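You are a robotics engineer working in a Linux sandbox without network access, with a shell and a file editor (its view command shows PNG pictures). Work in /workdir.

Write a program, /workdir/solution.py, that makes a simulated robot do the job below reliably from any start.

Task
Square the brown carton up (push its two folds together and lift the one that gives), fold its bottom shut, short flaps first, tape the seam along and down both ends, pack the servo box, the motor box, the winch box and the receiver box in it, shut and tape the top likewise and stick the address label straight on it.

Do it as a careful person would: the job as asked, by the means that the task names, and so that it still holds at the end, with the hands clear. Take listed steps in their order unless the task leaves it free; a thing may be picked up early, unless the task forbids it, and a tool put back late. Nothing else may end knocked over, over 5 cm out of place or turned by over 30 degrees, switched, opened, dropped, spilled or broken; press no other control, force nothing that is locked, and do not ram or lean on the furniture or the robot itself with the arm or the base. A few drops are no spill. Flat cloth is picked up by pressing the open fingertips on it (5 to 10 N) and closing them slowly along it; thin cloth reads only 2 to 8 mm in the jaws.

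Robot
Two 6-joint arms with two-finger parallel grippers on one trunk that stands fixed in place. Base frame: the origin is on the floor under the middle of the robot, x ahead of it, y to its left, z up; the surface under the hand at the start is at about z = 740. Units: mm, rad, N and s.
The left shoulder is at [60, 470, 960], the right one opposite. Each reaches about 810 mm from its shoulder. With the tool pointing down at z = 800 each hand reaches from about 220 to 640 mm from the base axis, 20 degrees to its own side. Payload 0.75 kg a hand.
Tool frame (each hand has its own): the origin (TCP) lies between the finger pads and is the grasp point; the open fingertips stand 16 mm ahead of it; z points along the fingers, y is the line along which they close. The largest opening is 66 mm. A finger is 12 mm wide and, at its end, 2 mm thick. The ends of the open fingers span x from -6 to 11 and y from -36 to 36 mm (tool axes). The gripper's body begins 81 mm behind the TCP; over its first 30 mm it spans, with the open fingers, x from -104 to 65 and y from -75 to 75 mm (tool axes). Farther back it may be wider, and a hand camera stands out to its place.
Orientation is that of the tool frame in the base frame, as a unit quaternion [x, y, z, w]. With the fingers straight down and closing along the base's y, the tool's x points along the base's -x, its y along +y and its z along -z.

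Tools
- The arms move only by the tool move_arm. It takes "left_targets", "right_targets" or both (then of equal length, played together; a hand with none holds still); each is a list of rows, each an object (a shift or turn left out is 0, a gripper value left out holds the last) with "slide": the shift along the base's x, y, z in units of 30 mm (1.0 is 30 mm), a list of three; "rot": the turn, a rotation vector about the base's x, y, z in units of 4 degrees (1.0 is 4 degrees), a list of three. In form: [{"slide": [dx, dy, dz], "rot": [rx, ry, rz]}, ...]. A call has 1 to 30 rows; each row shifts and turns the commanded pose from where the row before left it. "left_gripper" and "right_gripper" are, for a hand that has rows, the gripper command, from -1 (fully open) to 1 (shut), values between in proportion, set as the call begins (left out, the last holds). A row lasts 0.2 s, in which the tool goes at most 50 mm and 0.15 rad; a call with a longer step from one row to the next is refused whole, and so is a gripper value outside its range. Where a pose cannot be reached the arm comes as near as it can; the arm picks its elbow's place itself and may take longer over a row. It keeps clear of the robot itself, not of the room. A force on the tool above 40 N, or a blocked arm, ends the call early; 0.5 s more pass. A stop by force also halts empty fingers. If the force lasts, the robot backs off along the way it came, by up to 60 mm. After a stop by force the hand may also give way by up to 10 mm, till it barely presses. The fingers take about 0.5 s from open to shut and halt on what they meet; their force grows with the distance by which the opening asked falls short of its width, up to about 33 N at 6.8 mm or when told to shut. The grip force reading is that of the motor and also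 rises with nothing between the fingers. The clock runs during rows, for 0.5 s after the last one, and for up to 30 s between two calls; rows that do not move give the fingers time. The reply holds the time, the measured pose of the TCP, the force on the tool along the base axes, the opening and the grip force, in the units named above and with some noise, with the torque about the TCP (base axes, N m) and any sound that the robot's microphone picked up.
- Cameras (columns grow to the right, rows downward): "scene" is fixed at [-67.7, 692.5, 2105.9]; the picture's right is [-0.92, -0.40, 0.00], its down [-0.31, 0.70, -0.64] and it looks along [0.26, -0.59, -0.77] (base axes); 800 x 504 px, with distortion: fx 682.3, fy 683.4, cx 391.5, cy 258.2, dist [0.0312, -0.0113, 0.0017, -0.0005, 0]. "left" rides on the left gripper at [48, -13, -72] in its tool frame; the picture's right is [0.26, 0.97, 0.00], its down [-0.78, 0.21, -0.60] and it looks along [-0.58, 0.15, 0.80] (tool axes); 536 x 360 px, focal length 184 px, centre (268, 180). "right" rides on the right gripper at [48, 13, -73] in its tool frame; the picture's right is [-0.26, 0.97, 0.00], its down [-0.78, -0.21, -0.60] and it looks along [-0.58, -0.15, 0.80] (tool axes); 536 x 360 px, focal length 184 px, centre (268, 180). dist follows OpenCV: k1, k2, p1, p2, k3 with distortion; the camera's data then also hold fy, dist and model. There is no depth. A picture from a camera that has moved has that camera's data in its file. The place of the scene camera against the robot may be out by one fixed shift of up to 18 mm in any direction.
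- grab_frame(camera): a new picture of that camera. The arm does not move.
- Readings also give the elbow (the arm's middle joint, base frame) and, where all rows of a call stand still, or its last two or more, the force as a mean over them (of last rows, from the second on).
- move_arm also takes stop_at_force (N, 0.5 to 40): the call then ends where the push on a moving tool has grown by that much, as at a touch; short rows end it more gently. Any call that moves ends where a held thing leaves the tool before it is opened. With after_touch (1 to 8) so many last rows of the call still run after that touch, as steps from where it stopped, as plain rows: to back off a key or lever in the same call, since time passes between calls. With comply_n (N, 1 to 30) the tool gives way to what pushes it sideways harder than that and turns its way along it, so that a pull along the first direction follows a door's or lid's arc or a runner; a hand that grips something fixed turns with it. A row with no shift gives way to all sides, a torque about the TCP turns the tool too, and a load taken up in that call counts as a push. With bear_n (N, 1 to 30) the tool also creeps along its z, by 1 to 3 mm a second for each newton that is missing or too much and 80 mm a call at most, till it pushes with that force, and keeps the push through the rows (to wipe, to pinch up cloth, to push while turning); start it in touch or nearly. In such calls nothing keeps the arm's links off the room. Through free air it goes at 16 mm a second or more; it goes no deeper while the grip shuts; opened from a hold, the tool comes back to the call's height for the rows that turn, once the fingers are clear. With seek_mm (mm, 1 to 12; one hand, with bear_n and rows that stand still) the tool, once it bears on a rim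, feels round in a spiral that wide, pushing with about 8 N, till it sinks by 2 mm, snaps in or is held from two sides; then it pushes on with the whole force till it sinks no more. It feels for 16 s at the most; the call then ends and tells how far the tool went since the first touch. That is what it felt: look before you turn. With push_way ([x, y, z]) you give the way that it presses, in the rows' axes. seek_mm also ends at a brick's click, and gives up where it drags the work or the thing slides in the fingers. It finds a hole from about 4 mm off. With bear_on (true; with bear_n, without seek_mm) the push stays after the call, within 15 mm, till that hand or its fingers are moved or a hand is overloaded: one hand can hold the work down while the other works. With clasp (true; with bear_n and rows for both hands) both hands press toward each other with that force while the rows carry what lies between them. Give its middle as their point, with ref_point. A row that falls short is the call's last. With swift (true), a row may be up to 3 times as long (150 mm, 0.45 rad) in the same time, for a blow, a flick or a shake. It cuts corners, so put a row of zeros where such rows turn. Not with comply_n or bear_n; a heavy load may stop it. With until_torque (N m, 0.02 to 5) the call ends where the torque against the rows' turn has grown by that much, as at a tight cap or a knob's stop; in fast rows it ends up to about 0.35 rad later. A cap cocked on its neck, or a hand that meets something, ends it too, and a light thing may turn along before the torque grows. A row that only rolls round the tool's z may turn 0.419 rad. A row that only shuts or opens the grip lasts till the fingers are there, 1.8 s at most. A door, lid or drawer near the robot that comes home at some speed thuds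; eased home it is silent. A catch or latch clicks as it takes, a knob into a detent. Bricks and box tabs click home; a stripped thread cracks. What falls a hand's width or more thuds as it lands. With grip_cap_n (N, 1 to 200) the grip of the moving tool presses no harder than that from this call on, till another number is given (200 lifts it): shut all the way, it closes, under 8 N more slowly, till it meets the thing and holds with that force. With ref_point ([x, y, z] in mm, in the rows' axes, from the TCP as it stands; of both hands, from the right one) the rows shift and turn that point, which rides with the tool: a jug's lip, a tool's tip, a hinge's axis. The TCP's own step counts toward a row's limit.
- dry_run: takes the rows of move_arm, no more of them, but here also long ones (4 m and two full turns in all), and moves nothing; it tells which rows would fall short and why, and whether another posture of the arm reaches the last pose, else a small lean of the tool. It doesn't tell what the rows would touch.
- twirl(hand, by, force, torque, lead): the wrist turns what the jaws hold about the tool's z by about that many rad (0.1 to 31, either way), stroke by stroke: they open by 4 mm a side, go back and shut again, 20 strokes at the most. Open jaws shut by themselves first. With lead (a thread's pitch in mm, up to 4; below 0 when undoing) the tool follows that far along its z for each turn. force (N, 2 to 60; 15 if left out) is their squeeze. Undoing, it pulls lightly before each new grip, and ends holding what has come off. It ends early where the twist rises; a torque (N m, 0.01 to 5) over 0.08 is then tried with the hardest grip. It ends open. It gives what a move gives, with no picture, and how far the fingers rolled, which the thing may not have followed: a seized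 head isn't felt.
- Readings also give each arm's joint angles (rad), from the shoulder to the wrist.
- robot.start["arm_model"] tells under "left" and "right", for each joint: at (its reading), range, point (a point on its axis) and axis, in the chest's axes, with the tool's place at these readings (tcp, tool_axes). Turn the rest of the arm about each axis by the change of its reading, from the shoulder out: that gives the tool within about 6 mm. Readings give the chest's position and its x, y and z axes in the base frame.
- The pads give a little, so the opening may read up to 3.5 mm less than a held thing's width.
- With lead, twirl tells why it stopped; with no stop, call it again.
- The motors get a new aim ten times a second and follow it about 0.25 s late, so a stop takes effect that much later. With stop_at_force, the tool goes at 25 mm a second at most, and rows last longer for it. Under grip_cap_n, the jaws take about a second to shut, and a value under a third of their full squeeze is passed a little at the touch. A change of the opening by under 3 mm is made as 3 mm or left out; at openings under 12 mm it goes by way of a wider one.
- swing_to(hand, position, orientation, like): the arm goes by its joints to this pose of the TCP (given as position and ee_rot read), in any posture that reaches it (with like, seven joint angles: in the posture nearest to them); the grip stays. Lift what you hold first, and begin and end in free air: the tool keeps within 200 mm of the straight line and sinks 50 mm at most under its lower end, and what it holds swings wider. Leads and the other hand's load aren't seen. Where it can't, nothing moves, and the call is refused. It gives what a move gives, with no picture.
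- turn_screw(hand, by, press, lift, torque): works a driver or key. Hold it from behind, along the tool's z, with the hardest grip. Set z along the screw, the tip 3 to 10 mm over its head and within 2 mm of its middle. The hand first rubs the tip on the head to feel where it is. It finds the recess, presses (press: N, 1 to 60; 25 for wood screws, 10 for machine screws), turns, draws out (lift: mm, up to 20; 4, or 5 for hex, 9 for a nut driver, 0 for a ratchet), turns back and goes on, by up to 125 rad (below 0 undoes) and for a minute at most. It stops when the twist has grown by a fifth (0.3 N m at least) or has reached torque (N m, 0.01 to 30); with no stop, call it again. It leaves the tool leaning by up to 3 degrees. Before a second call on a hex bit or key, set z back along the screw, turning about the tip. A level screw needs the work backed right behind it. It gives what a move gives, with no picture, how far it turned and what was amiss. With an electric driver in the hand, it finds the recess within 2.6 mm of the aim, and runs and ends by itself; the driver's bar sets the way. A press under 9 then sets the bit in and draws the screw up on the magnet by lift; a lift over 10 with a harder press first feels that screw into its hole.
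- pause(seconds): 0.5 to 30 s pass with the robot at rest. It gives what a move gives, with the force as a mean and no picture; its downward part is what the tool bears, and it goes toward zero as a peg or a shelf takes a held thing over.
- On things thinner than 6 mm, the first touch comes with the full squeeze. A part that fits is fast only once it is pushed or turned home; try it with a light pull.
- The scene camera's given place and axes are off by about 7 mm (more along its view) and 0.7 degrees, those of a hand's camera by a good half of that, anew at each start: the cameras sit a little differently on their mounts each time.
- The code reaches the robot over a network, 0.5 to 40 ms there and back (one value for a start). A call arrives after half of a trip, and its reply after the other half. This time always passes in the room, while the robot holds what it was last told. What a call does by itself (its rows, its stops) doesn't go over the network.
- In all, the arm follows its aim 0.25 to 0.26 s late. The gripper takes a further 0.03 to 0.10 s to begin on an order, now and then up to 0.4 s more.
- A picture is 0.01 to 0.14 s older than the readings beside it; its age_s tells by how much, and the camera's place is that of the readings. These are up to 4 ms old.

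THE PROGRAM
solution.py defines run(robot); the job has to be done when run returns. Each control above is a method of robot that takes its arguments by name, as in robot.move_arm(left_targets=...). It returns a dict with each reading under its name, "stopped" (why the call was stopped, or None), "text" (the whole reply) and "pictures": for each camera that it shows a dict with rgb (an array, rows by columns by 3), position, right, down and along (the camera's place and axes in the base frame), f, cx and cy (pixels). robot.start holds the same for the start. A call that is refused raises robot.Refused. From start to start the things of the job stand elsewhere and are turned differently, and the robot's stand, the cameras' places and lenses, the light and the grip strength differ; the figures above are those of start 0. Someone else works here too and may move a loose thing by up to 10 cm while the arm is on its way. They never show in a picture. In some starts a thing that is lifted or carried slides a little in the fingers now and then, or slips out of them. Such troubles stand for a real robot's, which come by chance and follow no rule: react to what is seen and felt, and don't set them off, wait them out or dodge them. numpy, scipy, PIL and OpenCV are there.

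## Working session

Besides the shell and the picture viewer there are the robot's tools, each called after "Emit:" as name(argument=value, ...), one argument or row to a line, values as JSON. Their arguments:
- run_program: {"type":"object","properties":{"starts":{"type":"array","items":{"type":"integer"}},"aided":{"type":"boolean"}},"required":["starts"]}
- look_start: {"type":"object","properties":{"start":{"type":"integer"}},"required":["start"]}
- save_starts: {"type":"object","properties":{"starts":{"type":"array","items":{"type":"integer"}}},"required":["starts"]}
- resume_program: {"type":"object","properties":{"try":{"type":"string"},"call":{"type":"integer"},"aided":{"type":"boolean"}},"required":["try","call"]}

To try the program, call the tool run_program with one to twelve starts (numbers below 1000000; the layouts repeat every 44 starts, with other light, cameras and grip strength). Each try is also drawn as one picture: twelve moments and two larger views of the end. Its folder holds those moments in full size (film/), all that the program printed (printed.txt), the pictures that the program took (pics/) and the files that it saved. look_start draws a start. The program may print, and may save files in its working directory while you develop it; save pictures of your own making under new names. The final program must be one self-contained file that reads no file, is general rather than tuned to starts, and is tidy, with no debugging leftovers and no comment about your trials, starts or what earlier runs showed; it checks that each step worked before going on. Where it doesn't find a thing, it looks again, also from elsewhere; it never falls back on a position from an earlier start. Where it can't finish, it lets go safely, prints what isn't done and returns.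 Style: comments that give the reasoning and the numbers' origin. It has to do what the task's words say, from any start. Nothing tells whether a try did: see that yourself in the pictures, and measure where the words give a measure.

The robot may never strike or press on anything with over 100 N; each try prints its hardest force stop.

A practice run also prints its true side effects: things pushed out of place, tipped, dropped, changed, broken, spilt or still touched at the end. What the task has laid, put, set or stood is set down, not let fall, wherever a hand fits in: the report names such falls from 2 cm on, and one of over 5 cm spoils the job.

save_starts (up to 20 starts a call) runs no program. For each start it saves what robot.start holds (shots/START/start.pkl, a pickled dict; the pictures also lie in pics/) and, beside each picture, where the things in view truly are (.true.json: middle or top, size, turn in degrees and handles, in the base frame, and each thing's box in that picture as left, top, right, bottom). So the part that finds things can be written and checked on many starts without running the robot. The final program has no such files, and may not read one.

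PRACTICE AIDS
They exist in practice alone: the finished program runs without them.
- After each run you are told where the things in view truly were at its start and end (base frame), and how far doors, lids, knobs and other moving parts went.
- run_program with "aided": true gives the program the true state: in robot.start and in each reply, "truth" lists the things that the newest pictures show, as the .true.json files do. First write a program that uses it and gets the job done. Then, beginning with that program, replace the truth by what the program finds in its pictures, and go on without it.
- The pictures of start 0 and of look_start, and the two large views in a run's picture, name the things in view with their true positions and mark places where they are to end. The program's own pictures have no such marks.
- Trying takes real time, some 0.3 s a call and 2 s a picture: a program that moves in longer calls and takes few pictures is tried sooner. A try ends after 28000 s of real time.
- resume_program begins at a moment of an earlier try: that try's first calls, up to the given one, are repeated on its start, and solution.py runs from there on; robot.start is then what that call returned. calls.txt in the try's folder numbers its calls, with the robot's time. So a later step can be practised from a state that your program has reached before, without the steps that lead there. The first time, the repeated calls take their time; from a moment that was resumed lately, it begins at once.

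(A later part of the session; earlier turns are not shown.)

```bash
cd /workdir; cat src/p3_room.py src/lib.py; cat lg.py cl.py vw.py t18.py t19.py
```

```text
# ---------------------------------------------------------------- what is in the way

class Block:
    """A box: pose of its middle and its half sizes."""

    def __init__(self, pose, size):
        self.pose, self.half = pose, np.asarray(size, float) / 2


def span(pose, low, high):
    """The block between two corners given in `pose`."""
    low, high = np.asarray(low, float), np.asarray(high, float)
    return Block(pose @ Pose((low + high) / 2), np.abs(high - low))


class Blocks:
    """Many blocks, asked at once."""

    def __init__(self, blocks):
        self.R = np.array([b.pose.R for b in blocks])
        self.p = np.array([b.pose.p @ b.pose.R for b in blocks])[:, None]
        self.half = np.array([b.half for b in blocks])[:, None]

    def clearance(self, balls):
        d = np.abs(balls[:, :3] @ self.R - self.p) - self.half
        return (np.sqrt((np.maximum(d, 0) ** 2).sum(-1)) + np.minimum(d.max(-1), 0) - balls[:, 3]).min()


def apart(a, b):
    return (np.linalg.norm(a[:, None, :3] - b[None, :, :3], axis=2) - a[:, None, 3] - b[None, :, 3]).min()


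# ---------------------------------------------------------------- the carton

# Sizes between the creases, measured on the pictures. The carton's frame has its origin in the
# middle of the front wall's outer face; x runs from the bottom to the top, y along the wall to the
# left, z toward the back wall. Lying flat or squared up, its axes are about the robot's.
LONG, WIDE, HIGH, FLAP, CARD = 240.0, 170.0, 101.0, 85.0, 4.0
WALLS = ('front', 'left', 'back', 'right')


class Carton:
    """Its pose, the angle between front and left wall, and how far each flap is folded in."""

    def __init__(self, pose, shear=np.pi / 2, folds=None):
        self.pose, self.shear, self.folds = pose, shear, dict(folds or {})

    @staticmethod
    def standing(place, yaw, up, shear=np.pi / 2, folds=None):
        """On the table with the end `up` uppermost; at yaw 0 its left wall is on the left."""
        way = 1 if up == 'bottom' else -1
        foot = HIGH / 2 + (FLAP if up == 'bottom' else CARD)
        R = rz(yaw) @ ry(way * np.pi / 2)
        return Carton(placed(Carton(Pose(), shear).middle + X * way * foot, R, vec(*place[:2], TABLE)), shear, folds)

    @property
    def middle(self):
        return self.pose([0, -WIDE / 2 * np.cos(self.shear), WIDE / 2 * np.sin(self.shear) + CARD / 2])

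    @property
    def yaw(self):
        return np.arctan2(-self.pose.R[0, 1], self.pose.R[1, 1])

    @property
    def up(self):
        """The end that is uppermost, or None while it lies."""
        return None if abs(self.pose.R[2, 0]) < 0.7 else 'top' if self.pose.R[2, 0] > 0 else 'bottom'

    def swing_to(self, yaw):
        """The least turn to a yaw; the carton looks the same from the front and from behind."""
        return (yaw - self.yaw + np.pi / 2) % np.pi - np.pi / 2

    def near(self, place, yaw, mm, degrees):
        return np.linalg.norm(self.middle[:2] - place) < mm and abs(self.swing_to(yaw)) < degrees * RAD

    def moved(self, motion):
        return Carton(motion @ self.pose, self.shear, self.folds)

    def sheared(self, shear):
        """Lying, it keeps its lower wall; standing, its middle."""
        other = Carton(self.pose, shear, self.folds)
        return other.moved(Pose(self.middle - other.middle)) if self.up else other

    @property
    def rim(self):
        """The middle of a standing carton's upper rim; x runs along the seam, away from the left arm."""
        along = self.pose.R[:, 1] * np.sign(self.pose.R[:, 1] @ vec(0.6, -0.8, 0))
        return Pose(self.middle + Z * HIGH / 2, frame(Z, x=along))

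    def folded(self, folds):
        return Carton(self.pose, self.shear, {**self.folds, **folds})

    def plates(self):
        """Walls and flaps as name: (pose, length, height).

        A plate's y runs along its crease from the pose's origin, x away from it, z into the carton.
        """
        up = vec(0, -np.cos(self.shear), np.sin(self.shear)) * WIDE
        corners = [vec(0, -LONG / 2, CARD / 2), vec(0, LONG / 2, CARD / 2)]
        corners += [corners[1] + up, corners[0] + up]
        plates = {}
        for k, wall in enumerate(WALLS):
            a, b = corners[k], corners[(k + 1) % 4]
            length, short = (WIDE, True) if k % 2 else (LONG, False)
            along = (b - a) / length
            middle = self.pose @ Pose((a + b) / 2, np.column_stack([X, along, vec(0, -along[2], along[1])]))
            plates[wall] = middle @ Pose((-HIGH / 2, 0, 0)), length, HIGH
            for end, R in (('top', np.eye(3)), ('bottom', rz(np.pi))):
                crease = Pose(R[:, 0] * (HIGH / 2 - CARD * short), R @ ry(-self.folds.get((wall, end), 0.0)))
                plates[wall, end] = middle @ crease, length - 5, FLAP
        return plates

    def plate(self, name):
        return self.plates()[name][0]

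    @property
    def upper_flaps(self):
        """In the order of folding: the short ones on the left and right, then the long ones at the rim's +y and -y."""
        inward, R = {wall: self.plate(wall).R[:, 2] for wall in WALLS}, self.rim.R
        return [(max(WALLS, key=lambda wall: inward[wall] @ way), self.up) for way in (R[:, 0], -R[:, 0], -R[:, 1], R[:, 1])]

    @property
    def loose_flaps(self):
        """The upper flaps that no other one lies on."""
        flaps = self.upper_flaps if self.up else []
        return flaps[2:] if any(self.fold(flap) > 28 for flap in flaps[2:]) else flaps

    def fold(self, flap):
        """In degrees."""
        return self.folds.get(flap, 0) / RAD

    def blocks(self, without=()):
        return [span(pose, (0, -length / 2, -CARD / 2), (height, length / 2, CARD / 2))
                for name, (pose, length, height) in self.plates().items() if name not in without]
# development loader and harness: all parts in one namespace
import glob as _g, os as _o, pickle, time, sys, re as _re, copy as _copy, traceback
SRC=_o.environ.get('SRC','/workdir/src')
for _f in sorted(_g.glob(SRC+'/p[0-9]*.py')):
    exec(compile(open(_f).read(), _f, 'exec'), globals())
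np.set_printoptions(precision=1, suppress=True, linewidth=170)
def I(v): return str(np.round(v).astype(int).tolist()).replace(' ','')
def load(f): return pickle.load(open(f,'rb'))
def loads(f):
    with open(f,'rb') as h:
        while True:
            try: yield pickle.load(h)
            except EOFError: return
_print=print
TR={}; FRESH={}; LOG=[None]
def log(*a):
    if LOG[0]: print(*a,file=LOG[0],flush=True)
    else: print(*a,flush=True)
class Spy:
    """counts calls, keeps the truth, logs odd lines"""
    def __init__(s,robot,n=0): s.r=robot; s.n=n; s.start=robot.start; s.Refused=robot.Refused; s.t=0; s.see(robot.start)
    def see(s,r):
        new={t['name']:t for t in r.get('truth',[])}; FRESH.update(new); TR.update(new); s.t=r.get('time_s',s.t)
    def __getattr__(s,k):
        def f(**a):
            s.n+=1; s.args=a
            if k!='grab_frame' and s.looked: FRESH.clear()
            s.looked=k=='grab_frame'; r=getattr(s.r,k)(**a); s.see(r)
            if k!='grab_frame':
                for l in r.get('text','').split('\n'):
                    if l.startswith('stopped'): l=l[:95]+' L%s R%s'%(I(r['left_wrist_force']),I(r['right_wrist_force']))
                    if l.strip() and not l.startswith(('left','right','chest','time_s','stops so far')): log(f'   >>{s.n}',l[:200])
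            else:
                for p in r['pictures'].values(): p['call']=s.n
            return r
        return f
    looked=False
TNAME={'board':'goods board','feeder':'address label','label':'address label','loose label':'address label','tape gun':'red tape gun'}
def tfit(T):
    W={n.split()[2]:t for n,t in T.items() if n.endswith('wall')}
    th=[t['now'] if w!='back' else 180-t['now'] for w,t in W.items()]
    if not th: return None
    th=th[0]*RAD
    folds={(w,e):TR.get(f'brown carton {w} {e} flap',{'now':0})['now']*RAD for w in WALLS for e in ('top','bottom')}
    pl=Carton(Pose(),th,folds).plates(); A=[];B=[]
    for n,t in T.items():
        k=n.split()[2:]
        if n=='brown carton': key='front'
        elif n.endswith('wall'): key=k[0]
        elif n.endswith('flap'): key=(k[0],k[1])
        else: continue
        p,l,h=pl[key]; A.append(p([h/2,0,0])); B.append(t['centre'])
    A=np.array(A);B=np.array(B,float)
    if th<10*RAD and 'brown carton' in TR: return Carton(tpose(TR['brown carton'],740),th,folds)
    if len(A)<4: return None
    R=Rot.align_vectors(B-B.mean(0),A-A.mean(0))[0].as_matrix()
    return Carton(Pose(B.mean(0)-R@A.mean(0),R),th,folds)
def tpose(t,z=None):
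    c=np.array(t['centre'],float)
    if z is not None: c[2]=z
    return Pose(c,rz((t['yaw']+90*('gun' not in t['name']))*RAD))
def cs(c): return f"{(c.up or 'l')[0]}{I(c.middle)} y{c.yaw/RAD:.0f} W{c.shear/RAD:.0f} "+' '.join(f'{k[0][0]}{k[1][0]}{v/RAD:.0f}' for k,v in c.folds.items() if abs(v)>4*RAD and not(c.up and k[1]!=c.up and v>1.3))
def state(job,name):
    if name=='carton':
        c=job.carton; t=tfit(FRESH); s=cs(c)
        if t:
            s+=f' | err{I(c.middle-t.middle-job.gauge)} y{-c.swing_to(t.yaw)/RAD:.0f} W{(c.shear-t.shear)/RAD:.0f} '+' '.join(f'{k[0][0]}{k[1][0]}={v/RAD:.0f}' for k,v in t.folds.items() if abs(v-c.folds.get(k,0))>7*RAD and f'brown carton {k[0]} {k[1]} flap' in FRESH)
            if t.up!=c.up or max(np.abs(t.pose.R[2]))<.998: s+=' TILT'+str(t.pose.R[2].round(2))
        return s
    p=job.pose(name); s=f'{I(p.p)} y{p.yaw/RAD:.0f}'; t=FRESH.get(TNAME.get(name,name))
    if name in job.held: h=job.held[name][1]; s+=f' held{I(h.p)}'+(I(turn_of(h.R@gun_grip(0).R)/RAD) if 'gun' in name else '')
    if t: s+=f" | err{I(p.p-t['centre']-job.gauge)} y{((p.yaw-tpose(t).yaw)/RAD+90)%180-90:.0f}"
    return s
def unlean(R):
    z=R[:,2]; az=np.arctan2(z[1],z[0])/RAD; t=np.arccos(np.clip(-z[2],-1,1))/RAD; M=lean(az,t,0).T@R
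    return round(az),round(t),round(np.arctan2(M[1,0],M[0,0])/RAD)
def frozen(job):
    b=job.body; r,rep=b.robot,b.reply; b.robot=b.reply=None; d=pickle.dumps(job); b.robot,b.reply=r,rep; return d
REC=[None]; PEEK=set(); PEEK_CAMS=['scene']; PEEK_ROWS=[30]
def record(*a):
    if REC[0]: pickle.dump(a,REC[0]); REC[0].flush()
def wrap(owner,name,make):
    if owner: setattr(owner,name,make(getattr(owner,name)))
    else: globals()[name]=make(globals()[name])
Job.gauge=np.zeros(3)
def instrument():
    def view(f):
        def g(eyes,name,pic,arms):
            v=f(eyes,name,pic,arms); v.call=pic.get('call'); v.name=name
            record('shot',v.call,name,dict(pic,rgb=cv2.imencode('.png',pic['rgb'])[1]),arms,dict(FRESH)); return v
        return g
    wrap(Eyes,'view',view)
    def seeing(tag):
        def make(f):
            def g(job,name,views,*a):
                record(tag,job.body.robot.n,name,[v.call for v in views],a,frozen(job),dict(FRESH)); t=time.process_time(); m=f(job,name,views,*a)
                log(f"  {job.body.robot.n} {tag} {name.split()[-1 if 'gun' in name else 0]} {''.join(v.name[0] for v in views)} {m.shown:.0f}/{m.part*100:.0f}%/{m.doubt:.1f}{'' if m.sure else '!'}",state(job,name),*[f'{time.process_time()-t:.0f}s']*(tag=='hunt')); return m
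            return g
        return make
    wrap(Job,'track',seeing('track')); wrap(Job,'hunt',seeing('hunt'))
    def enter(f):
        def g(job,p):
            if p.room<6 or min(map(p.arm.slack,p.path))<15: log('    ',p.arm.hand,'room',round(p.room),unlean(p.path[0].R),'slack',round(min(map(p.arm.slack,p.path))),'q5',round(p.posture[4],1))
            return f(job,p)
        return g
    wrap(Job,'enter',enter)
    def take(f):
        def g(b,reply):
            pre=[(a.q.copy(),a.lag.copy()) for a in b.arms] if hasattr(b.left,'q') else None; f(b,reply); r=b.robot
            if pre and hasattr(r,'args'):
                record('call',r.n,r.args,{k:v for k,v in reply.items() if k not in('pictures','truth')},{a.hand:(*p,a.q.copy(),a.goal,a.pose,a.follow(a.goal,a.joints)-a.offset) for a,p in zip(b.arms,pre)},[(x.name,x.lineno) for x in traceback.extract_stack() if 'p8_' in x.filename])
                if PEEK and any(x.name in PEEK for x in traceback.extract_stack()) and not any(x.name in('travel','look') for x in traceback.extract_stack()):
                    n=r.n; FRESH.clear()
                    for c in PEEK_CAMS: b.job.eyes.view(*b.job.eyes.shoot(c))
                    t=tfit(FRESH)
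                    if t: log(f'     peek {n}',cs(t),'TILT'+str(t.pose.R[2].round(2)) if max(np.abs(t.pose.R[2]))<.999 else '')
        return g
    wrap(Body,'take',take)
    def step(n):
        def make(f):
            def g(job,*a):
                r=job.body.robot; log(f'{r.n} t{r.t:.0f} {n}',*[x if isinstance(x,(str,int)) else I(x) if isinstance(x,np.ndarray) else '' for x in a]); record('ck',r.n,n,frozen(job),dict(TR))
                globals()['ROWS']=PEEK_ROWS[0] if n in PEEK else 30
                try: return f(job,*a)
                except Trouble as e:
                    if not hasattr(e,'told'): e.told=1; log(f'  !!{r.n} {n}:',repr(e),'line',[x.lineno for x in traceback.extract_tb(e.__traceback__) if 'p8_' in x.filename])
                    raise
            return g
        return make
    for n in 'crack_carton open_carton tip_up square_up draw_square crease_short shift_carton fold_shorts fold_first_long fold_second_long hold_seam take_gun run_tape put_gun_back put_box_back check_tape slide_shut lay_down pack_box take_label stick_label press_on return_gun'.split(): wrap(None,n,step(n))
def rundir(run): return (_g.glob(f'/workdir/runs/{run}')+_g.glob(f'/workdir/runs/{run.replace("/","_start")}')+_g.glob(f'/workdir/runs/{run}_*'))[0]
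class Rec:
    '''a run's records, for work offline'''
    def __init__(s,run):
        s.all=list(loads(rundir(run)+'/rec.pkl')); s.shots={r[1]:r for r in s.all if r[0]=='shot'}; s.seen=[r for r in s.all if r[0] in('track','hunt')]
    def shot(s,n):
        _,_,name,pic,arms,_=s.shots[n]; return name,dict(pic,rgb=cv2.imdecode(pic['rgb'],1)),arms
    def at(s,n,k=0):
        '''job, name, views of the k-th track/hunt record at call n'''
        r=[r for r in s.seen if r[1]==n][k]; job=pickle.loads(r[5]); FRESH.clear(); FRESH.update(r[6])
        for m,x in s.shots.items():
            if m<=n: TR.update(x[5])
        return job,r[2],s.views(job,r[3])
    def views(s,job,calls):
        vs=[job.eyes.view(*s.shot(c)) for c in calls]
        for v,c in zip(vs,calls): v.call=c; v.name=s.shots[c][2]
        return vs
def restore(robot,run,n):
    ck=[r for r in loads(rundir(run)+'/rec.pkl') if r[0]=='ck' and r[1]==n][0]
    job=pickle.loads(ck[3]); TR.update(ck[4]); job.body.robot=Spy(robot,n); return job
class Abort(Exception): pass
LIMIT=[5]; FAILS=Counter()
def drive(robot,first=0,last=99,resume=None,before=None):
    globals()['print']=lambda *a,**k:_print(*a,**{'file':LOG[0],**k})
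    LOG[0]=open('log.txt','w'); REC[0]=open('rec.pkl','wb'); instrument(); t0=time.time()
    def fh(f):
        def g(job):
            FAILS['all']+=1
            if FAILS['all']>=LIMIT[0]: raise Abort('too many troubles')
            f(job)
        return g
    wrap(None,'free_hands',fh)
    try:
        job=restore(robot,*resume) if resume else Job(Spy(robot))
        job.body.job=job
        for a in job.body.arms: a.bearing=getattr(a,'bearing',False)
        if before: before(job)
        for k,(what,nxt) in list(enumerate(STAGES))[first:last]:
            record('ck',job.body.robot.n,what,frozen(job),dict(TR)); log(f'== {job.body.robot.n} stage {k} {what}'); pursue(job,nxt)
            if k==0:
                t=TR.get('brown carton')
                if t: job.gauge=(job.carton.pose.p-t['centre'])*(1,1,0)
                log('gauge',I(job.gauge),*[n.split()[0][:2]+state(job,n).replace(' ','') for n in job.places])
        LIMIT[0]=99; free_hands(job); job.body.hands({arm: OPEN for arm in job.body.arms}); end='DONE'
    except Exception as e:
        end='FAILED '+repr(e)[:80]; log(traceback.format_exc(limit=-4) if not isinstance(e,(Trouble,Abort)) else '')
    log(end,f'{(time.time()-t0)/60:.0f} min cpu {time.process_time():.0f}'); _print(end)
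exec(compile(open('/workdir/src/dv.py').read(),'dv','exec'),globals())
# lg.py run [from [to]] [-a]: the log without the uneventful lines
import sys,re,glob
a=[x for x in sys.argv[1:] if x!='-a']; every='-a' in sys.argv
lo,hi=(list(map(int,a[1:]))+[0,10**6][len(a)-1:])[:2]
for f in sorted(glob.glob('/workdir/runs/'+(a[0].replace('/','_start') if '/' in a[0] else a[0]+'_*')+'/log.txt')):
    out=[]; n=0; last=None; print('#####',f.split('/')[-2])
    for l in open(f):
        l=l.rstrip(); m=re.match(r'[ =>!]*(\d+)',l); n=int(m[1]) if m else n
        if not lo<=n<=hi or not l: continue
        if l.startswith('gauge'):
            e=[abs(int(v)) for x in re.findall(r'err\[(.*?)\]',l) for v in x.split(',')]; out.append(l[:16]+' maxerr %d'%max(e or [0])); continue
        if re.match(r' +\d+ (track|hunt)',l):
            e=re.search(r'err\[(.*?)\] y(\S+)(?: W(\S+))?(.*)',l)
            big=e and (max(abs(int(v)) for v in e[1].split(','))>4 or abs(float(e[2]))>2 or abs(float(e[3] or 0))>3 or 'TILT' in e[4] or re.search(r'[fb][tb]=',e[4]))
            key=(l.split()[2],re.sub(r'\d+s$','',l.split('|')[-1]))
            if not every and (not(big or '!' in l or ' hunt ' in l) or key==last): continue
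            last=key; l=' '+re.sub(r' +',' ',l.replace('track ','').replace('carton ','').replace('-0 ','0 ').replace('TILT','T')).strip()
        elif re.match(r'\d+ t\d+ ',l):
            l=re.sub(r' t\d+ ',' ',l).strip()
            if out and re.match(r'\d+ [a-z_]+',out[-1]) and len(out[-1])<150: out[-1]+='; '+l; continue
        elif l.startswith('=='): l=' '.join(l.split()[:4])
        elif 'heard' in l:
            l=l.strip().replace('heard: ','').replace(', ','').replace('rip','r')
            if out and out[-1].startswith('>>') and 'stopped' not in out[-1]: out[-1]+=' '+l[2:]; continue
        elif 'stopped' in l: l=re.sub(r'; the comm.*?( L\[|$)',r'\1',l.strip())
        out.append(l[:170])
    print('\n'.join(out))
# cl.py run from to [hand]: the recorded moves
import sys; sys.path.insert(0,'src'); from lib import *
R=Rec(sys.argv[1]); lo,hi=map(int,sys.argv[2:4])
for r in R.all:
    if r[0]=='call' and lo<=r[1]<=hi:
        _,n,a,rep,H,st=r; s=f"{n} {st[-1][0][:8]}:{st[-1][1]}" if st else f'{n}'
        s+=' '+' '.join(f'{k}={v}' for k,v in a.items() if k in('bear_n','bear_on','clasp'))
        for h in SIDE:
            if (h+'_targets' in a or a.get('hand')==h) and h[0] in (sys.argv[4:]+['lr'])[0]:
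                q0,lag,q1,goal,pose,qd=H[h]
                s+=f" | {h[0].upper()}{len(a.get(h+'_targets',[]))} at{I(pose.p)} e{I(pose.p-goal.p)} dq{I((q1-qd)/RAD*10)} F{I(rep[h+'_wrist_force'])} w{rep[h+'_gripper_width']:.0f}"
        print(s+(' STOP' if rep['stopped'] else ''))
# vw.py run:call[:k] ... [raw] : the views of a track record with the fitted model
import sys; sys.path.insert(0,'src'); from lib import *
ims=[]; raw='raw' in sys.argv; cams=[a[1:] for a in sys.argv if a[0]=='+']
for a in [a for a in sys.argv[1:] if ':' in a]:
    run,n,*k=a.split(':'); R=Rec(run); job,name,views=R.at(int(n),int(k[0]) if k else 0)
    m=job.track(name,views,8,True); thing=job.guess(name,8); things=job.things(name)+[thing]
    for v in views:
        if cams and v.name[0] not in cams[0]: continue
        if raw:
            im=R.shot(v.call)[1]['rgb'][:,:,::-1].copy()
            if v.name=='scene':
                c=v.pixels(job.pose(name).p).astype(int); x=int(np.clip(c[0]-134,0,532)); y=int(np.clip(c[1]-90,0,324)); im=cv2.resize(im[y:y+180,x:x+268],None,fx=2,fy=2,interpolation=cv2.INTER_CUBIC)
            cv2.putText(im,f'{run} {v.call} {v.name}',(4,14),0,.5,(0,255,255)); ims.append(im)
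        else: ims.append(draw(v,things,[thing],2 if v.name=='scene' else 1,crop=(536,360),tag=f'{run} {v.call} {v.name} {m.part:.2f}'))
sheet(ims,3 if len(ims)!=4 else 2)
# true places of a thing over a run's shots
import sys; sys.path.insert(0,'src'); from lib import *
run=sys.argv[1]; R=Rec(run)
for name in sys.argv[2:]:
    last=None; s=name
    for n,r in R.shots.items():
        t=next((t for k,t in r[5].items() if k.startswith(name)),None)
        if t and (last is None or np.linalg.norm(np.subtract(t['centre'],last))>2.5): s+=f" {seen if last else ''}-{n}{I(t['centre'])}"; last=t['centre']
        if t: seen=n
    print(run,s)
# clearance of the commanded rows to a block
import sys; sys.path.insert(0,'src'); from lib import *
run,a,b,name=sys.argv[1:5]; a,b=int(a),int(b); R=Rec(run)
job=pickle.loads([r for r in R.all if r[0]=='ck' and r[1]<=a][-1][3]); B=Blocks([job.block(name)])
for r in R.all:
    if r[0]=='call' and a<=r[1]<=b:
        for arm in job.body.arms:
            rows=r[2].get(arm.hand+'_targets')
            if not rows: continue
            q0,lag=r[4][arm.hand][:2]; P=arm.told.forward(q0+lag-arm.sag(q0)); q=q0; out=[]; arm.width=r[3][arm.hand+'_gripper_width']
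            for row in rows:
                P=Pose(P.p+30*np.array(row['slide']),turn(np.array(row.get('rot',(0,0,0)))*4*RAD)@P.R); q=arm.told.follow(P,q); t=q+arm.sag(q)+arm.offset
                out.append((B.clearance(arm.balls(t)),np.linalg.norm(arm.forward(t).p-job.pose(name).p),t[4]))
            k=int(np.argmin([o[0] for o in out])); print(r[1],arm.hand,len(rows),'min clear %.0f tcp %.0f row %d'%(out[k][0],min(o[1] for o in out),k),'q5',np.round([out[0][2],out[-1][2]],1),r[3].get('heard',''))
```

```bash
cd /workdir; python lg.py 103/6 180 350 -a | cut -c1-230
```

```text
##### 103_start6
 180 slr 224/88%/1.4 b[420,-134,876] y51 W92 lb84 bb-5 rb85 | err[-1,0,-1] y0 W0
182 fold_first_long
 188 slr 297/90%/1.4 b[417,-131,876] y51 W91 fb-5 lb94 bb-4 rb84 | err[1,1,-1] y1 W0 rb=106
 197 slr 308/91%/1.5 b[419,-134,876] y51 W89 fb-5 lb84 bb65 rb85 | err[2,2,-2] y0 W1
197 fold_second_long
 202 slr 377/96%/1.4 b[418,-136,876] y51 W89 fb-4 lb84 bb64 rb85 | err[0,0,-2] y0 W0
>>204 stopped in row 9 (right hand): the force on the tool passed its limit at 40 N (the readings are L[-1,4,0] R[-1,-1,3]
!!204 fold_second_long: Trouble('the right hand was stopped') line [393]
Once more, as the right hand was stopped.
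 211 s 112/50%/3.3! b[418,-136,876] y51 W89 fb-4 lb84 bb64 rb85 | err[15,-45,-1] y-20 W-1 fb=24 bb=31
 211 hunt s 152/95%/1.3 b[404,-91,876] y71 W89 fb21 lb84 bb64 rb85 | err[0,0,-1] y0 W-1 bb=31 1s
 211 s 154/98%/3.0 b[404,-91,876] y71 W90 fb22 lb83 bb30 rb83 | err[0,1,-1] y0 W0
211 slide_shut [425,-140]
 217 slr 415/93%/1.2 b[404,-91,876] y71 W89 fb23 lb84 bb29 rb84 | err[0,-1,-1] y1 W-0
 225 slr 449/96%/1.2 b[426,-140,876] y49 W90 fb22 lb84 bb29 rb85 | err[-1,-1,-1] y0 W0
225 fold_first_long
 230 slr 360/95%/1.4 b[427,-139,876] y49 W90 fb23 lb84 bb31 rb85 | err[0,0,-1] y0 W0
 238 slr 278/96%/1.6 b[426,-141,876] y52 W89 fb22 lb84 bb66 rb85 | err[1,0,-1] y0 W1
238 fold_second_long
 244 slr 238/96%/1.9 b[425,-141,876] y52 W89 fb21 lb84 bb66 rb85 | err[0,-1,-1] y0 W0
>>246 stopped in row 6 (right hand): the force on the tool passed its limit at 40 N (the readings are L[-1,3,1] R[-3,-2,1]
!!246 fold_second_long: Trouble('the right hand was stopped') line [393]
Once more, as the right hand was stopped.
 252 s 141/68%/3.2! b[398,-110,876] y72 W90 fb25 lb82 bb-27 rb55 | err[0,-1,-1] y0 W1 bb=31 rb=86
 252 hunt s 143/66%/1.8! b[397,-110,876] y73 W89 fb25 lb83 bb-28 rb55 | err[-1,-1,-1] y0 W0 bb=31 rb=86 2s
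 252 s 157/84%/3.0 b[397,-109,876] y73 W90 fb24 lb83 bb30 rb57 | err[-1,0,-1] y0 W0 rb=86
252 slide_shut [425,-140]
 260 slr 349/84%/1.2 b[398,-109,876] y73 W90 fb25 lb83 bb29 rb57 | err[0,0,-1] y0 W0 rb=86
 268 slr 388/86%/1.2 b[427,-140,876] y49 W90 fb23 lb84 bb30 rb57 | err[-1,0,-1] y0 W0 rb=86
268 fold_first_long
 274 slr 335/89%/1.4 b[428,-140,876] y49 W90 fb23 lb84 bb30 rb58 | err[0,0,-1] y0 W0 rb=86
 282 slr 265/91%/1.7 b[426,-139,876] y52 W89 fb21 lb83 bb66 rb57 | err[1,-1,-2] y0 W0 rb=89
282 fold_second_long
 287 slr 275/93%/2.0 b[424,-140,876] y52 W89 fb21 lb83 bb66 rb57 | err[-1,-1,-3] y0 W1 rb=89
>>289 stopped in row 6 (right hand): the force on the tool passed its limit at 40 N (the readings are L[0,4,0] R[-2,-1,-1]
!!289 fold_second_long: Trouble('the right hand was stopped') line [393]
Once more, as the right hand was stopped.
 295 s 147/90%/3.0 b[397,-109,876] y72 W90 fb24 lb83 bb30 rb59 | err[-1,0,-1] y0 W0 rb=86
295 slide_shut [425,-140]
 305 slr 356/89%/1.2 b[397,-108,876] y72 W90 fb25 lb84 bb29 rb60 | err[-1,0,-1] y1 W0 rb=86
 313 slr 404/87%/1.2 b[427,-140,876] y49 W90 fb24 lb84 bb29 rb60 | err[0,0,-1] y0 W0 rb=86
313 fold_first_long
 319 slr 353/90%/1.3 b[427,-140,876] y49 W90 fb24 lb85 bb31 rb59 | err[0,0,-1] y0 W0 rb=86
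 327 slr 264/91%/1.6 b[424,-141,876] y52 W89 fb23 lb84 bb66 rb60 | err[1,-1,-2] y0 W1 rb=89
327 fold_second_long
 332 slr 222/93%/1.9 b[423,-142,876] y52 W89 fb23 lb84 bb66 rb60 | err[0,-1,-2] y0 W1 rb=89
>>334 stopped in row 6 (right hand): the force on the tool passed its limit at 40 N (the readings are L[-2,10,1] R[-1,-1,2]
!!334 fold_second_long: Trouble('the right hand was stopped') line [393]
Once more, as the right hand was stopped.
 340 s 138/74%/3.2! b[395,-114,876] y69 W92 fb88 lb84 bb29 rb60 | err[-1,-3,-1] y-1 W2 fb=27 rb=85
 340 hunt s 136/85%/1.5 b[396,-112,876] y71 W90 fb88 lb84 bb29 rb60 | err[-1,-1,-1] y0 W0 fb=27 rb=85 2s
 340 s 148/92%/3.0 b[396,-111,876] y71 W90 fb25 lb84 bb31 rb60 | err[-1,0,-1] y0 W0 rb=85
340 fold_first_long
 346 sl 289/89%/1.5 b[394,-111,876] y70 W90 fb26 lb84 bb30 rb60 | err[-2,0,-1] y0 W0 rb=85
```

```bash
cd /workdir; python cl.py 103/6 197 212; python cl.py 103/6 238 247;  python cl.py 103/6 350 375; python cl.py 103/2 752 762; python vw.py 103/6:202 103/6:244 raw
```

```text
198 fold_sec:390  | R3 at[413,-134,1056] e[-2,3,1] dq[2,2,-5,5,1,5] F[-13,-12,-8] w66
199 fold_sec:391  | R14 at[292,-236,982] e[-1,1,-1] dq[2,2,0,2,-1,2] F[9,4,1] w66
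203 fold_sec:392  | R14 at[343,-176,972] e[1,3,7] dq[2,-5,-4,1,-2,0] F[-6,-8,5] w66
204 fold_sec:393  | R9 at[353,-163,958] e[6,8,36] dq[1,-36,-14,15,0,-6] F[-1,-1,3] w65 STOP
205  | R8 at[336,-196,1069] e[-1,-1,-1] dq[3,0,0,-7,3,6] F[2,1,-8] w66
206  | L3 at[359,-43,952] e[10,7,1] dq[-8,4,-7,16,13,1] F[0,3,2] w23
207  | L8 at[308,-21,1022] e[-1,-1,-4] dq[1,4,-1,0,-1,0] F[0,-1,-7] w22
208  | R9 at[330,-525,1047] e[-1,-2,-4] dq[-3,4,4,-2,-2,0] F[8,0,3] w66
209  | L30 at[328,589,1045] e[18,-7,-8] dq[70,35,-9,-70,-8,-76] F[9,2,3] w22
210  | L2 at[310,596,1052] e[8,-3,-5] dq[36,18,-4,-35,-3,-39] F[8,5,2] w22
212 slide_sh:677  | L3 at[309,595,1051] e[7,-3,-6] dq[36,16,-2,-35,-2,-36] F[8,4,4] w66
239 fold_sec:391  | R13 at[316,-220,986] e[-1,-1,-8] dq[-3,9,5,10,0,-8] F[9,3,2] w66
240 fold_sec:391  | R1 at[316,-219,994] e[-2,0,-1] dq[3,-2,3,-1,-1,-1] F[2,0,-6] w66
241 fold_sec:391  | R1 at[316,-219,994] e[-2,1,0] dq[3,-2,3,2,-2,1] F[-8,-4,-3] w66
245 fold_sec:392  | R11 at[352,-175,962] e[3,3,8] dq[0,-5,-5,8,-3,-4] F[-7,-7,5] w66
246 fold_sec:393  | R6 at[358,-168,962] e[7,8,40] dq[1,-40,-15,12,-1,-3] F[-3,-2,1] w65 STOP
247  | R8 at[343,-200,1071] e[0,0,-3] dq[0,3,0,-4,3,7] F[1,1,-6] w66
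350 fold_fir:371  | L4 at[302,-33,983] e[-1,-1,3] dq[1,0,-3,0,5,4] F[0,11,3] w2
351 fold_fir:374  | L15 at[347,-54,955] e[-2,-1,3] dq[3,-2,-1,2,4,9] F[-1,1,4] w2
354 fold_sec:391  | R11 at[317,-220,994] e[0,0,-1] dq[1,1,0,-4,-2,10] F[0,0,5] w66
355 fold_sec:391  | R1 at[316,-220,994] e[0,0,-1] dq[-1,1,0,4,0,0] F[-2,1,-1] w66
359 fold_sec:392  | R11 at[350,-177,961] e[3,2,8] dq[-2,-6,-3,10,-4,-8] F[0,-1,11] w66
360 fold_sec:393  | R6 at[356,-171,960] e[7,7,38] dq[1,-40,-12,11,-5,-1] F[-8,-7,38] w64
361 fold_sec:394 bear_n=14 bear_on=True | R12 at[353,-176,935] e[4,1,12] dq[-3,-13,-7,0,4,6] F[1,0,15] w66
362 fold_shu:433  | L12 at[362,-37,979] e[0,0,0] dq[4,3,-5,15,4,-1] F[5,-9,-9] w2
363 leave_fl:169  | L3 at[358,-39,984] e[-4,-3,5] dq[8,-3,-5,12,1,4] F[3,-9,-7] w50
364 leave_fl:171  | L5 at[301,2,984] e[-1,-2,0] dq[3,5,-3,1,7,2] F[5,-11,-5] w50
368 hold_sea:409  | L3 at[301,3,983] e[-2,-1,-1] dq[4,4,-1,2,7,2] F[4,-10,-7] w60
369 hold_sea:410  | L18 at[358,-44,1010] e[0,1,5] dq[1,-6,4,-5,-4,6] F[2,-1,5] w60
370 hold_sea:410  | L1 at[359,-45,1004] e[0,0,-1] dq[1,2,-2,-2,1,-1] F[-8,14,-4] w60
374 hold_sea:411  | L15 at[335,-77,948] e[-1,-4,6] dq[2,-2,-5,1,-3,-8] F[0,-5,9] w60
375 hold_sea:412 bear_n=19 bear_on=True | L12 at[336,-77,942] e[-1,-4,0] dq[3,-3,15,-19,-30,17] F[-4,-1,22] w60
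752 fold_fir:374  | L12 at[316,-71,872] e[-1,0,2] dq[2,-1,1,0,4,14] F[-3,11,7] w2
755 fold_sec:391  | R15 at[316,-210,905] e[-2,-2,3] dq[1,-12,4,-14,-3,15] F[2,-1,6] w66
756 fold_sec:391  | R1 at[318,-208,901] e[0,0,-1] dq[0,0,4,8,-3,-9] F[-8,-2,3] w66
760 fold_sec:392  | R9 at[332,-198,876] e[6,1,26] dq[-5,-42,-1,-14,8,28] F[-2,-2,5] w65 STOP
761  | R11 at[324,-240,981] e[0,-3,-3] dq[-2,1,1,-9,1,5] F[2,1,-8] w66
762  | L3 at[325,-67,872] e[8,4,2] dq[-6,1,-2,5,8,8] F[1,1,2] w23
```

View /workdir/v/a.png

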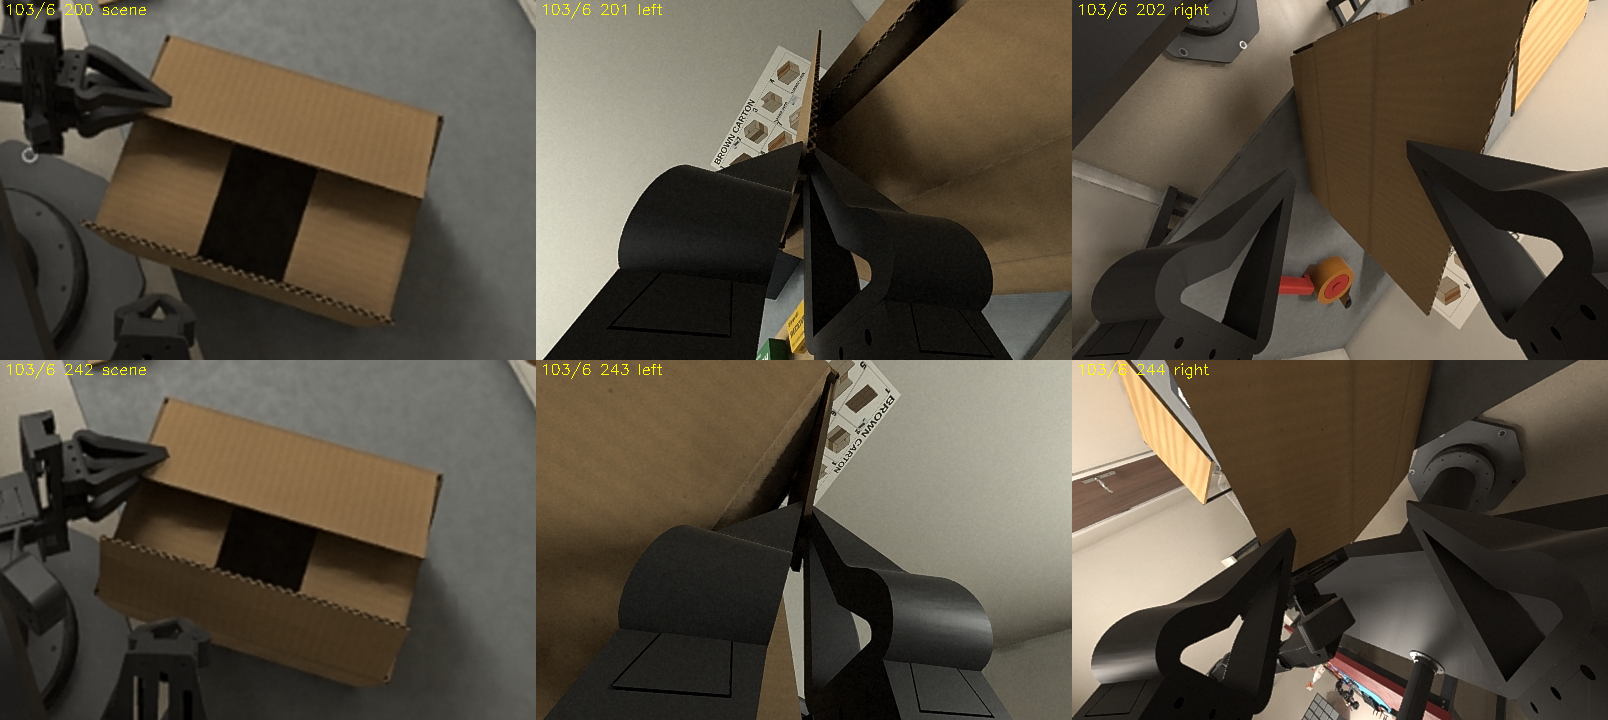

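```bash
cd /workdir; python lg.py 103/6 940 1100 | cut -c1-200; python lg.py 103/16 625 760 | cut -c1-200; cat src/p1_geom.py
```

```text
##### 103_start6
943 put_gun_back
     right room 0 (73, 58, -89) slack 112 q5 -1.3
     right room 0 (60, 58, -90) slack 147 q5 -1.1
968 check_tape
== 983 stage 9
987 take_label; 998 stick_label
  !!998 stick_label: Trouble('the left arm has no posture for its next step') line [909, 907]
Once more, as the left arm has no posture for its next step.
 1007 hunt feeder s 97/10%/5.0! [622,187,815] y0 | err[289,-426,-187] y62 0s
1007 stick_label
  !!1007 stick_label: Trouble('the left arm has no posture for its next step') line [909, 907]
Once more, as the left arm has no posture for its next step.
FAILED Abort('too many troubles') 28 min cpu 148
##### 103_start16
636 fold_shorts
 649 slr 169/72%/1.7! t[352,-138,794] y51 W89 lt81 rt85 | err[-1,1,2] y1 W1
651 fold_first_long
     left room 3 (-38, 100, -3) slack 208 q5 -1.5
  !!652 fold_first_long: Trouble('the left arm has no room to turn its wrist over') line [368]
Once more, as the left arm has no room to turn its wrist over.
657 fold_shorts
 668 slr 260/70%/1.7! t[341,-135,794] y50 W88 lt54 rt60 | err[-2,0,2] y0 W0
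 674 slr 159/67%/1.8! t[342,-133,794] y51 W88 lt81 rt87 | err[-1,2,2] y1 W0
676 fold_first_long
     left room 0 (-39, 100, -3) slack 208 q5 -1.5
  !!677 fold_first_long: Trouble('the left arm has no room to turn its wrist over') line [368]
Once more, as the left arm has no room to turn its wrist over.
682 shift_carton [352,-139]; 694 fold_shorts
 708 slr 167/73%/1.7! t[356,-139,794] y56 W88 lt82 rt85 | err[-1,1,2] y1 W0
710 fold_first_long
     left room 1 (-34, 100, -3) slack 206 q5 -1.5
  !!711 fold_first_long: Trouble('the left arm has no room to turn its wrist over') line [368]
Once more, as the left arm has no room to turn its wrist over.
 716 s 108/82%/3.6 t[345,-137,794] y54 W89 ft88 lt81 rt83 | err[-5,3,2] y0 W0 ft=-3 lt=54 rt=61
716 fold_first_long
     left room -32 (-45, 90, 88) slack 199 q5 1.3
  !!716 fold_first_long: Trouble('the left hand has no room for its next step') line [368]
Once more, as the left hand has no room for its next step.
 719 s 108/84%/3.6 t[345,-137,794] y55 W89 ft87 lt81 rt83 | err[-5,4,2] y0 W0 rt=61
719 fold_first_long
     left room -32 (-45, 90, 87) slack 199 q5 1.3
  !!719 fold_first_long: Trouble('the left hand has no room for its next step') line [368]
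Once more, as the left hand has no room for its next step.
722 fold_first_long
     left room -32 (-45, 90, 87) slack 199 q5 1.3
  !!722 fold_first_long: Trouble('the left hand has no room for its next step') line [368]
Once more, as the left hand has no room for its next step.
FAILED Abort('too many troubles') 19 min cpu 97
from collections import Counter, namedtuple
from copy import copy
from functools import lru_cache, partial
from itertools import product

import numpy as np
import cv2
from scipy.spatial import ConvexHull
from scipy.spatial.transform import Rotation as Rot

# ---------------------------------------------------------------- geometry

TABLE = 740.0
X, Y, Z = np.eye(3)
RAD = np.pi / 180


def vec(*a):
    return np.array(a, float)


def unit(v):
    v = np.asarray(v, float)
    return v / np.linalg.norm(v)


def rx(a):
    c, s = np.cos(a), np.sin(a)
    return np.array([[1, 0, 0], [0, c, -s], [0, s, c]])


def ry(a):
    c, s = np.cos(a), np.sin(a)
    return np.array([[c, 0, s], [0, 1, 0], [-s, 0, c]])


def rz(a):
    c, s = np.cos(a), np.sin(a)
    return np.array([[c, -s, 0], [s, c, 0], [0, 0, 1]])


def turn(w):
    return cv2.Rodrigues(np.asarray(w, float))[0]


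def turn_of(R):
    return Rot.from_matrix(R).as_rotvec()


def frame(z, x=None, y=None):
    """Axes with z as given and x (or y) as near as can be to the hint."""
    z = unit(z)
    if x is not None:
        x = unit(x - z * np.dot(x, z))
        return np.column_stack([x, np.cross(z, x), z])
    y = unit(y - z * np.dot(y, z))
    return np.column_stack([np.cross(y, z), y, z])


class Pose:
    """A rigid placement: pose @ pose composes, pose(points) carries points over."""

    def __init__(self, p=(0, 0, 0), R=None):
        self.p = np.array(p, float)
        self.R = np.eye(3) if R is None else np.array(R, float)

    def __call__(self, points):
        return np.asarray(points, float) @ self.R.T + self.p

    def __matmul__(self, other):
        return Pose(self(other.p), self.R @ other.R)

    def inv(self):
        return Pose(-self.R.T @ self.p, self.R.T)

    def local(self, points):
        return (np.asarray(points, float) - self.p) @ self.R

    def shifted(self, d):
        return Pose(self.p + d, self.R)

    def toward(self, other, t):
        return Pose(self.p + t * (other.p - self.p), turn(t * turn_of(other.R @ self.R.T)) @ self.R)

    def gap(self, other):
        return np.linalg.norm(other.p - self.p), np.linalg.norm(turn_of(other.R @ self.R.T))

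    @property
    def yaw(self):
        return np.arctan2(self.R[1, 0], self.R[0, 0])


def nudge(x):
    """A small motion from three shifts in mm and three turns in degrees."""
    return Pose(x[:3], turn(x[3:6] * RAD))


def placed(point, R, at):
    """The pose with axes R whose own point `point` lies at `at`."""
    return Pose(np.asarray(at, float) - R @ np.asarray(point, float), R)


DOWN = frame(-Z, x=-X)
TIP = vec(2, 0, 16)     # the middle between the fingertips, in the tool frame


def lean(toward, tilt, roll):
    """Tool axes: tilted from straight down toward a bearing, in degrees. Roll 0 has the camera below."""
    return rz(toward * RAD) @ ry(-tilt * RAD) @ DOWN @ rz(roll * RAD)


def leans(towards, tilts, rolls, axes=np.eye(3)):
    return [axes @ lean(*angles) for angles in product(towards, tilts, rolls)]

# ---------------------------------------------------------------- the arms' kinematics

SIDE = {'left': 1, 'right': -1}
# Links and joint ranges as in robot.start["arm_model"], without its fixed third joint. The first
# joint ends where dry_run has the arm meet the body.
UPPER, FORE, HAND = vec(60, 0, 300), 300.0, 200.0
Q_LOW = vec(-3.054, -1.815, 0.035, -3.054, -1.832, -3.054)
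Q_HIGH = vec(1.91, 1.221, 3.106, 3.054, 2.199, 3.054)


def joint_room(q):
    return min((q - Q_LOW).min(), (Q_HIGH - q).min())


class Links:
    """How an arm's six joint angles place its tool; the left arm mirrors the right."""

    def __init__(self, hand, error=Pose()):
        self.hand, self.side = hand, SIDE[hand]
        self.shoulder = Pose((60, 470 * self.side, 960)) @ error

    def chain(self, q):
        """Tool pose, elbow and wrist."""
        m = -self.side
        R = self.shoulder.R @ rz(m * q[0]) @ ry(q[1])
        elbow = self.shoulder.p + R @ UPPER
        R = R @ ry(q[2])
        wrist = elbow + R[:, 2] * FORE
        R = R @ rz(m * q[3]) @ ry(q[4]) @ rz(m * q[5])
        return Pose(wrist + R[:, 2] * HAND, R), elbow, wrist

    def forward(self, q):
        return self.chain(q)[0]

    def slack(self, pose):
        """By how many mm the arm is short of full stretch at a tool pose."""
        return np.linalg.norm(UPPER) + FORE - np.linalg.norm(pose.p - pose.R[:, 2] * HAND - self.shoulder.p)

    def inverse(self, pose):
        """Both wrist postures for a tool pose."""
        m = -self.side
        d = self.shoulder.local(pose.p - pose.R[:, 2] * HAND)
        upper, r = np.linalg.norm(UPPER), np.linalg.norm(d)
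        bend = np.arccos(np.clip((r * r - upper ** 2 - FORE ** 2) / (2 * upper * FORE), -1, 1))
        crank = np.arctan2(UPPER[0], UPPER[2])
        yaw = np.arctan2(d[1], d[0])
        q2 = (np.arctan2(np.hypot(d[0], d[1]), d[2]) - crank
              - np.arctan2(FORE * np.sin(bend), upper + FORE * np.cos(bend)))
        M = (self.shoulder.R @ rz(yaw) @ ry(q2 + bend + crank)).T @ pose.R
        return [vec(m * yaw, q2, bend + crank, m * np.arctan2(s * M[1, 2], s * M[0, 2]),
                    s * np.arccos(np.clip(M[2, 2], -1, 1)), m * np.arctan2(s * M[2, 1], -s * M[2, 0]))
                for s in (1, -1)]

    def follow(self, pose, near):
        """The posture for a pose that lies next to `near`, with the rolls unwrapped."""
        both = [near + (q - near + np.pi) % (2 * np.pi) - np.pi for q in self.inverse(pose)]
        return min(both, key=lambda q: np.abs(q - near).sum())

    def postures(self, pose):
        """The postures that reach a pose with some room to the joints' stops."""
        return [q for q in self.inverse(pose) if joint_room(q) > 0.1] if self.slack(pose) > 4 else []

    def traced(self, q, poses):
        """The postures along poses, starting next to q; None if the arm cannot follow them."""
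        track = []
        for pose in poses:
            before, q = q, self.follow(pose, q)
            if self.slack(pose) < 3 or joint_room(q) < 0.06 or (track and np.abs(q - before).max() > 0.9):
                return None
            track.append(q)
        return track

    def jacobian(self, q):
        """How the fingertips move (mm) for a radian of each joint."""
        here = self.forward(q)(TIP)
        return np.array([self.forward(q + 1e-4 * e)(TIP) - here for e in np.eye(6)]) / 1e-4
```

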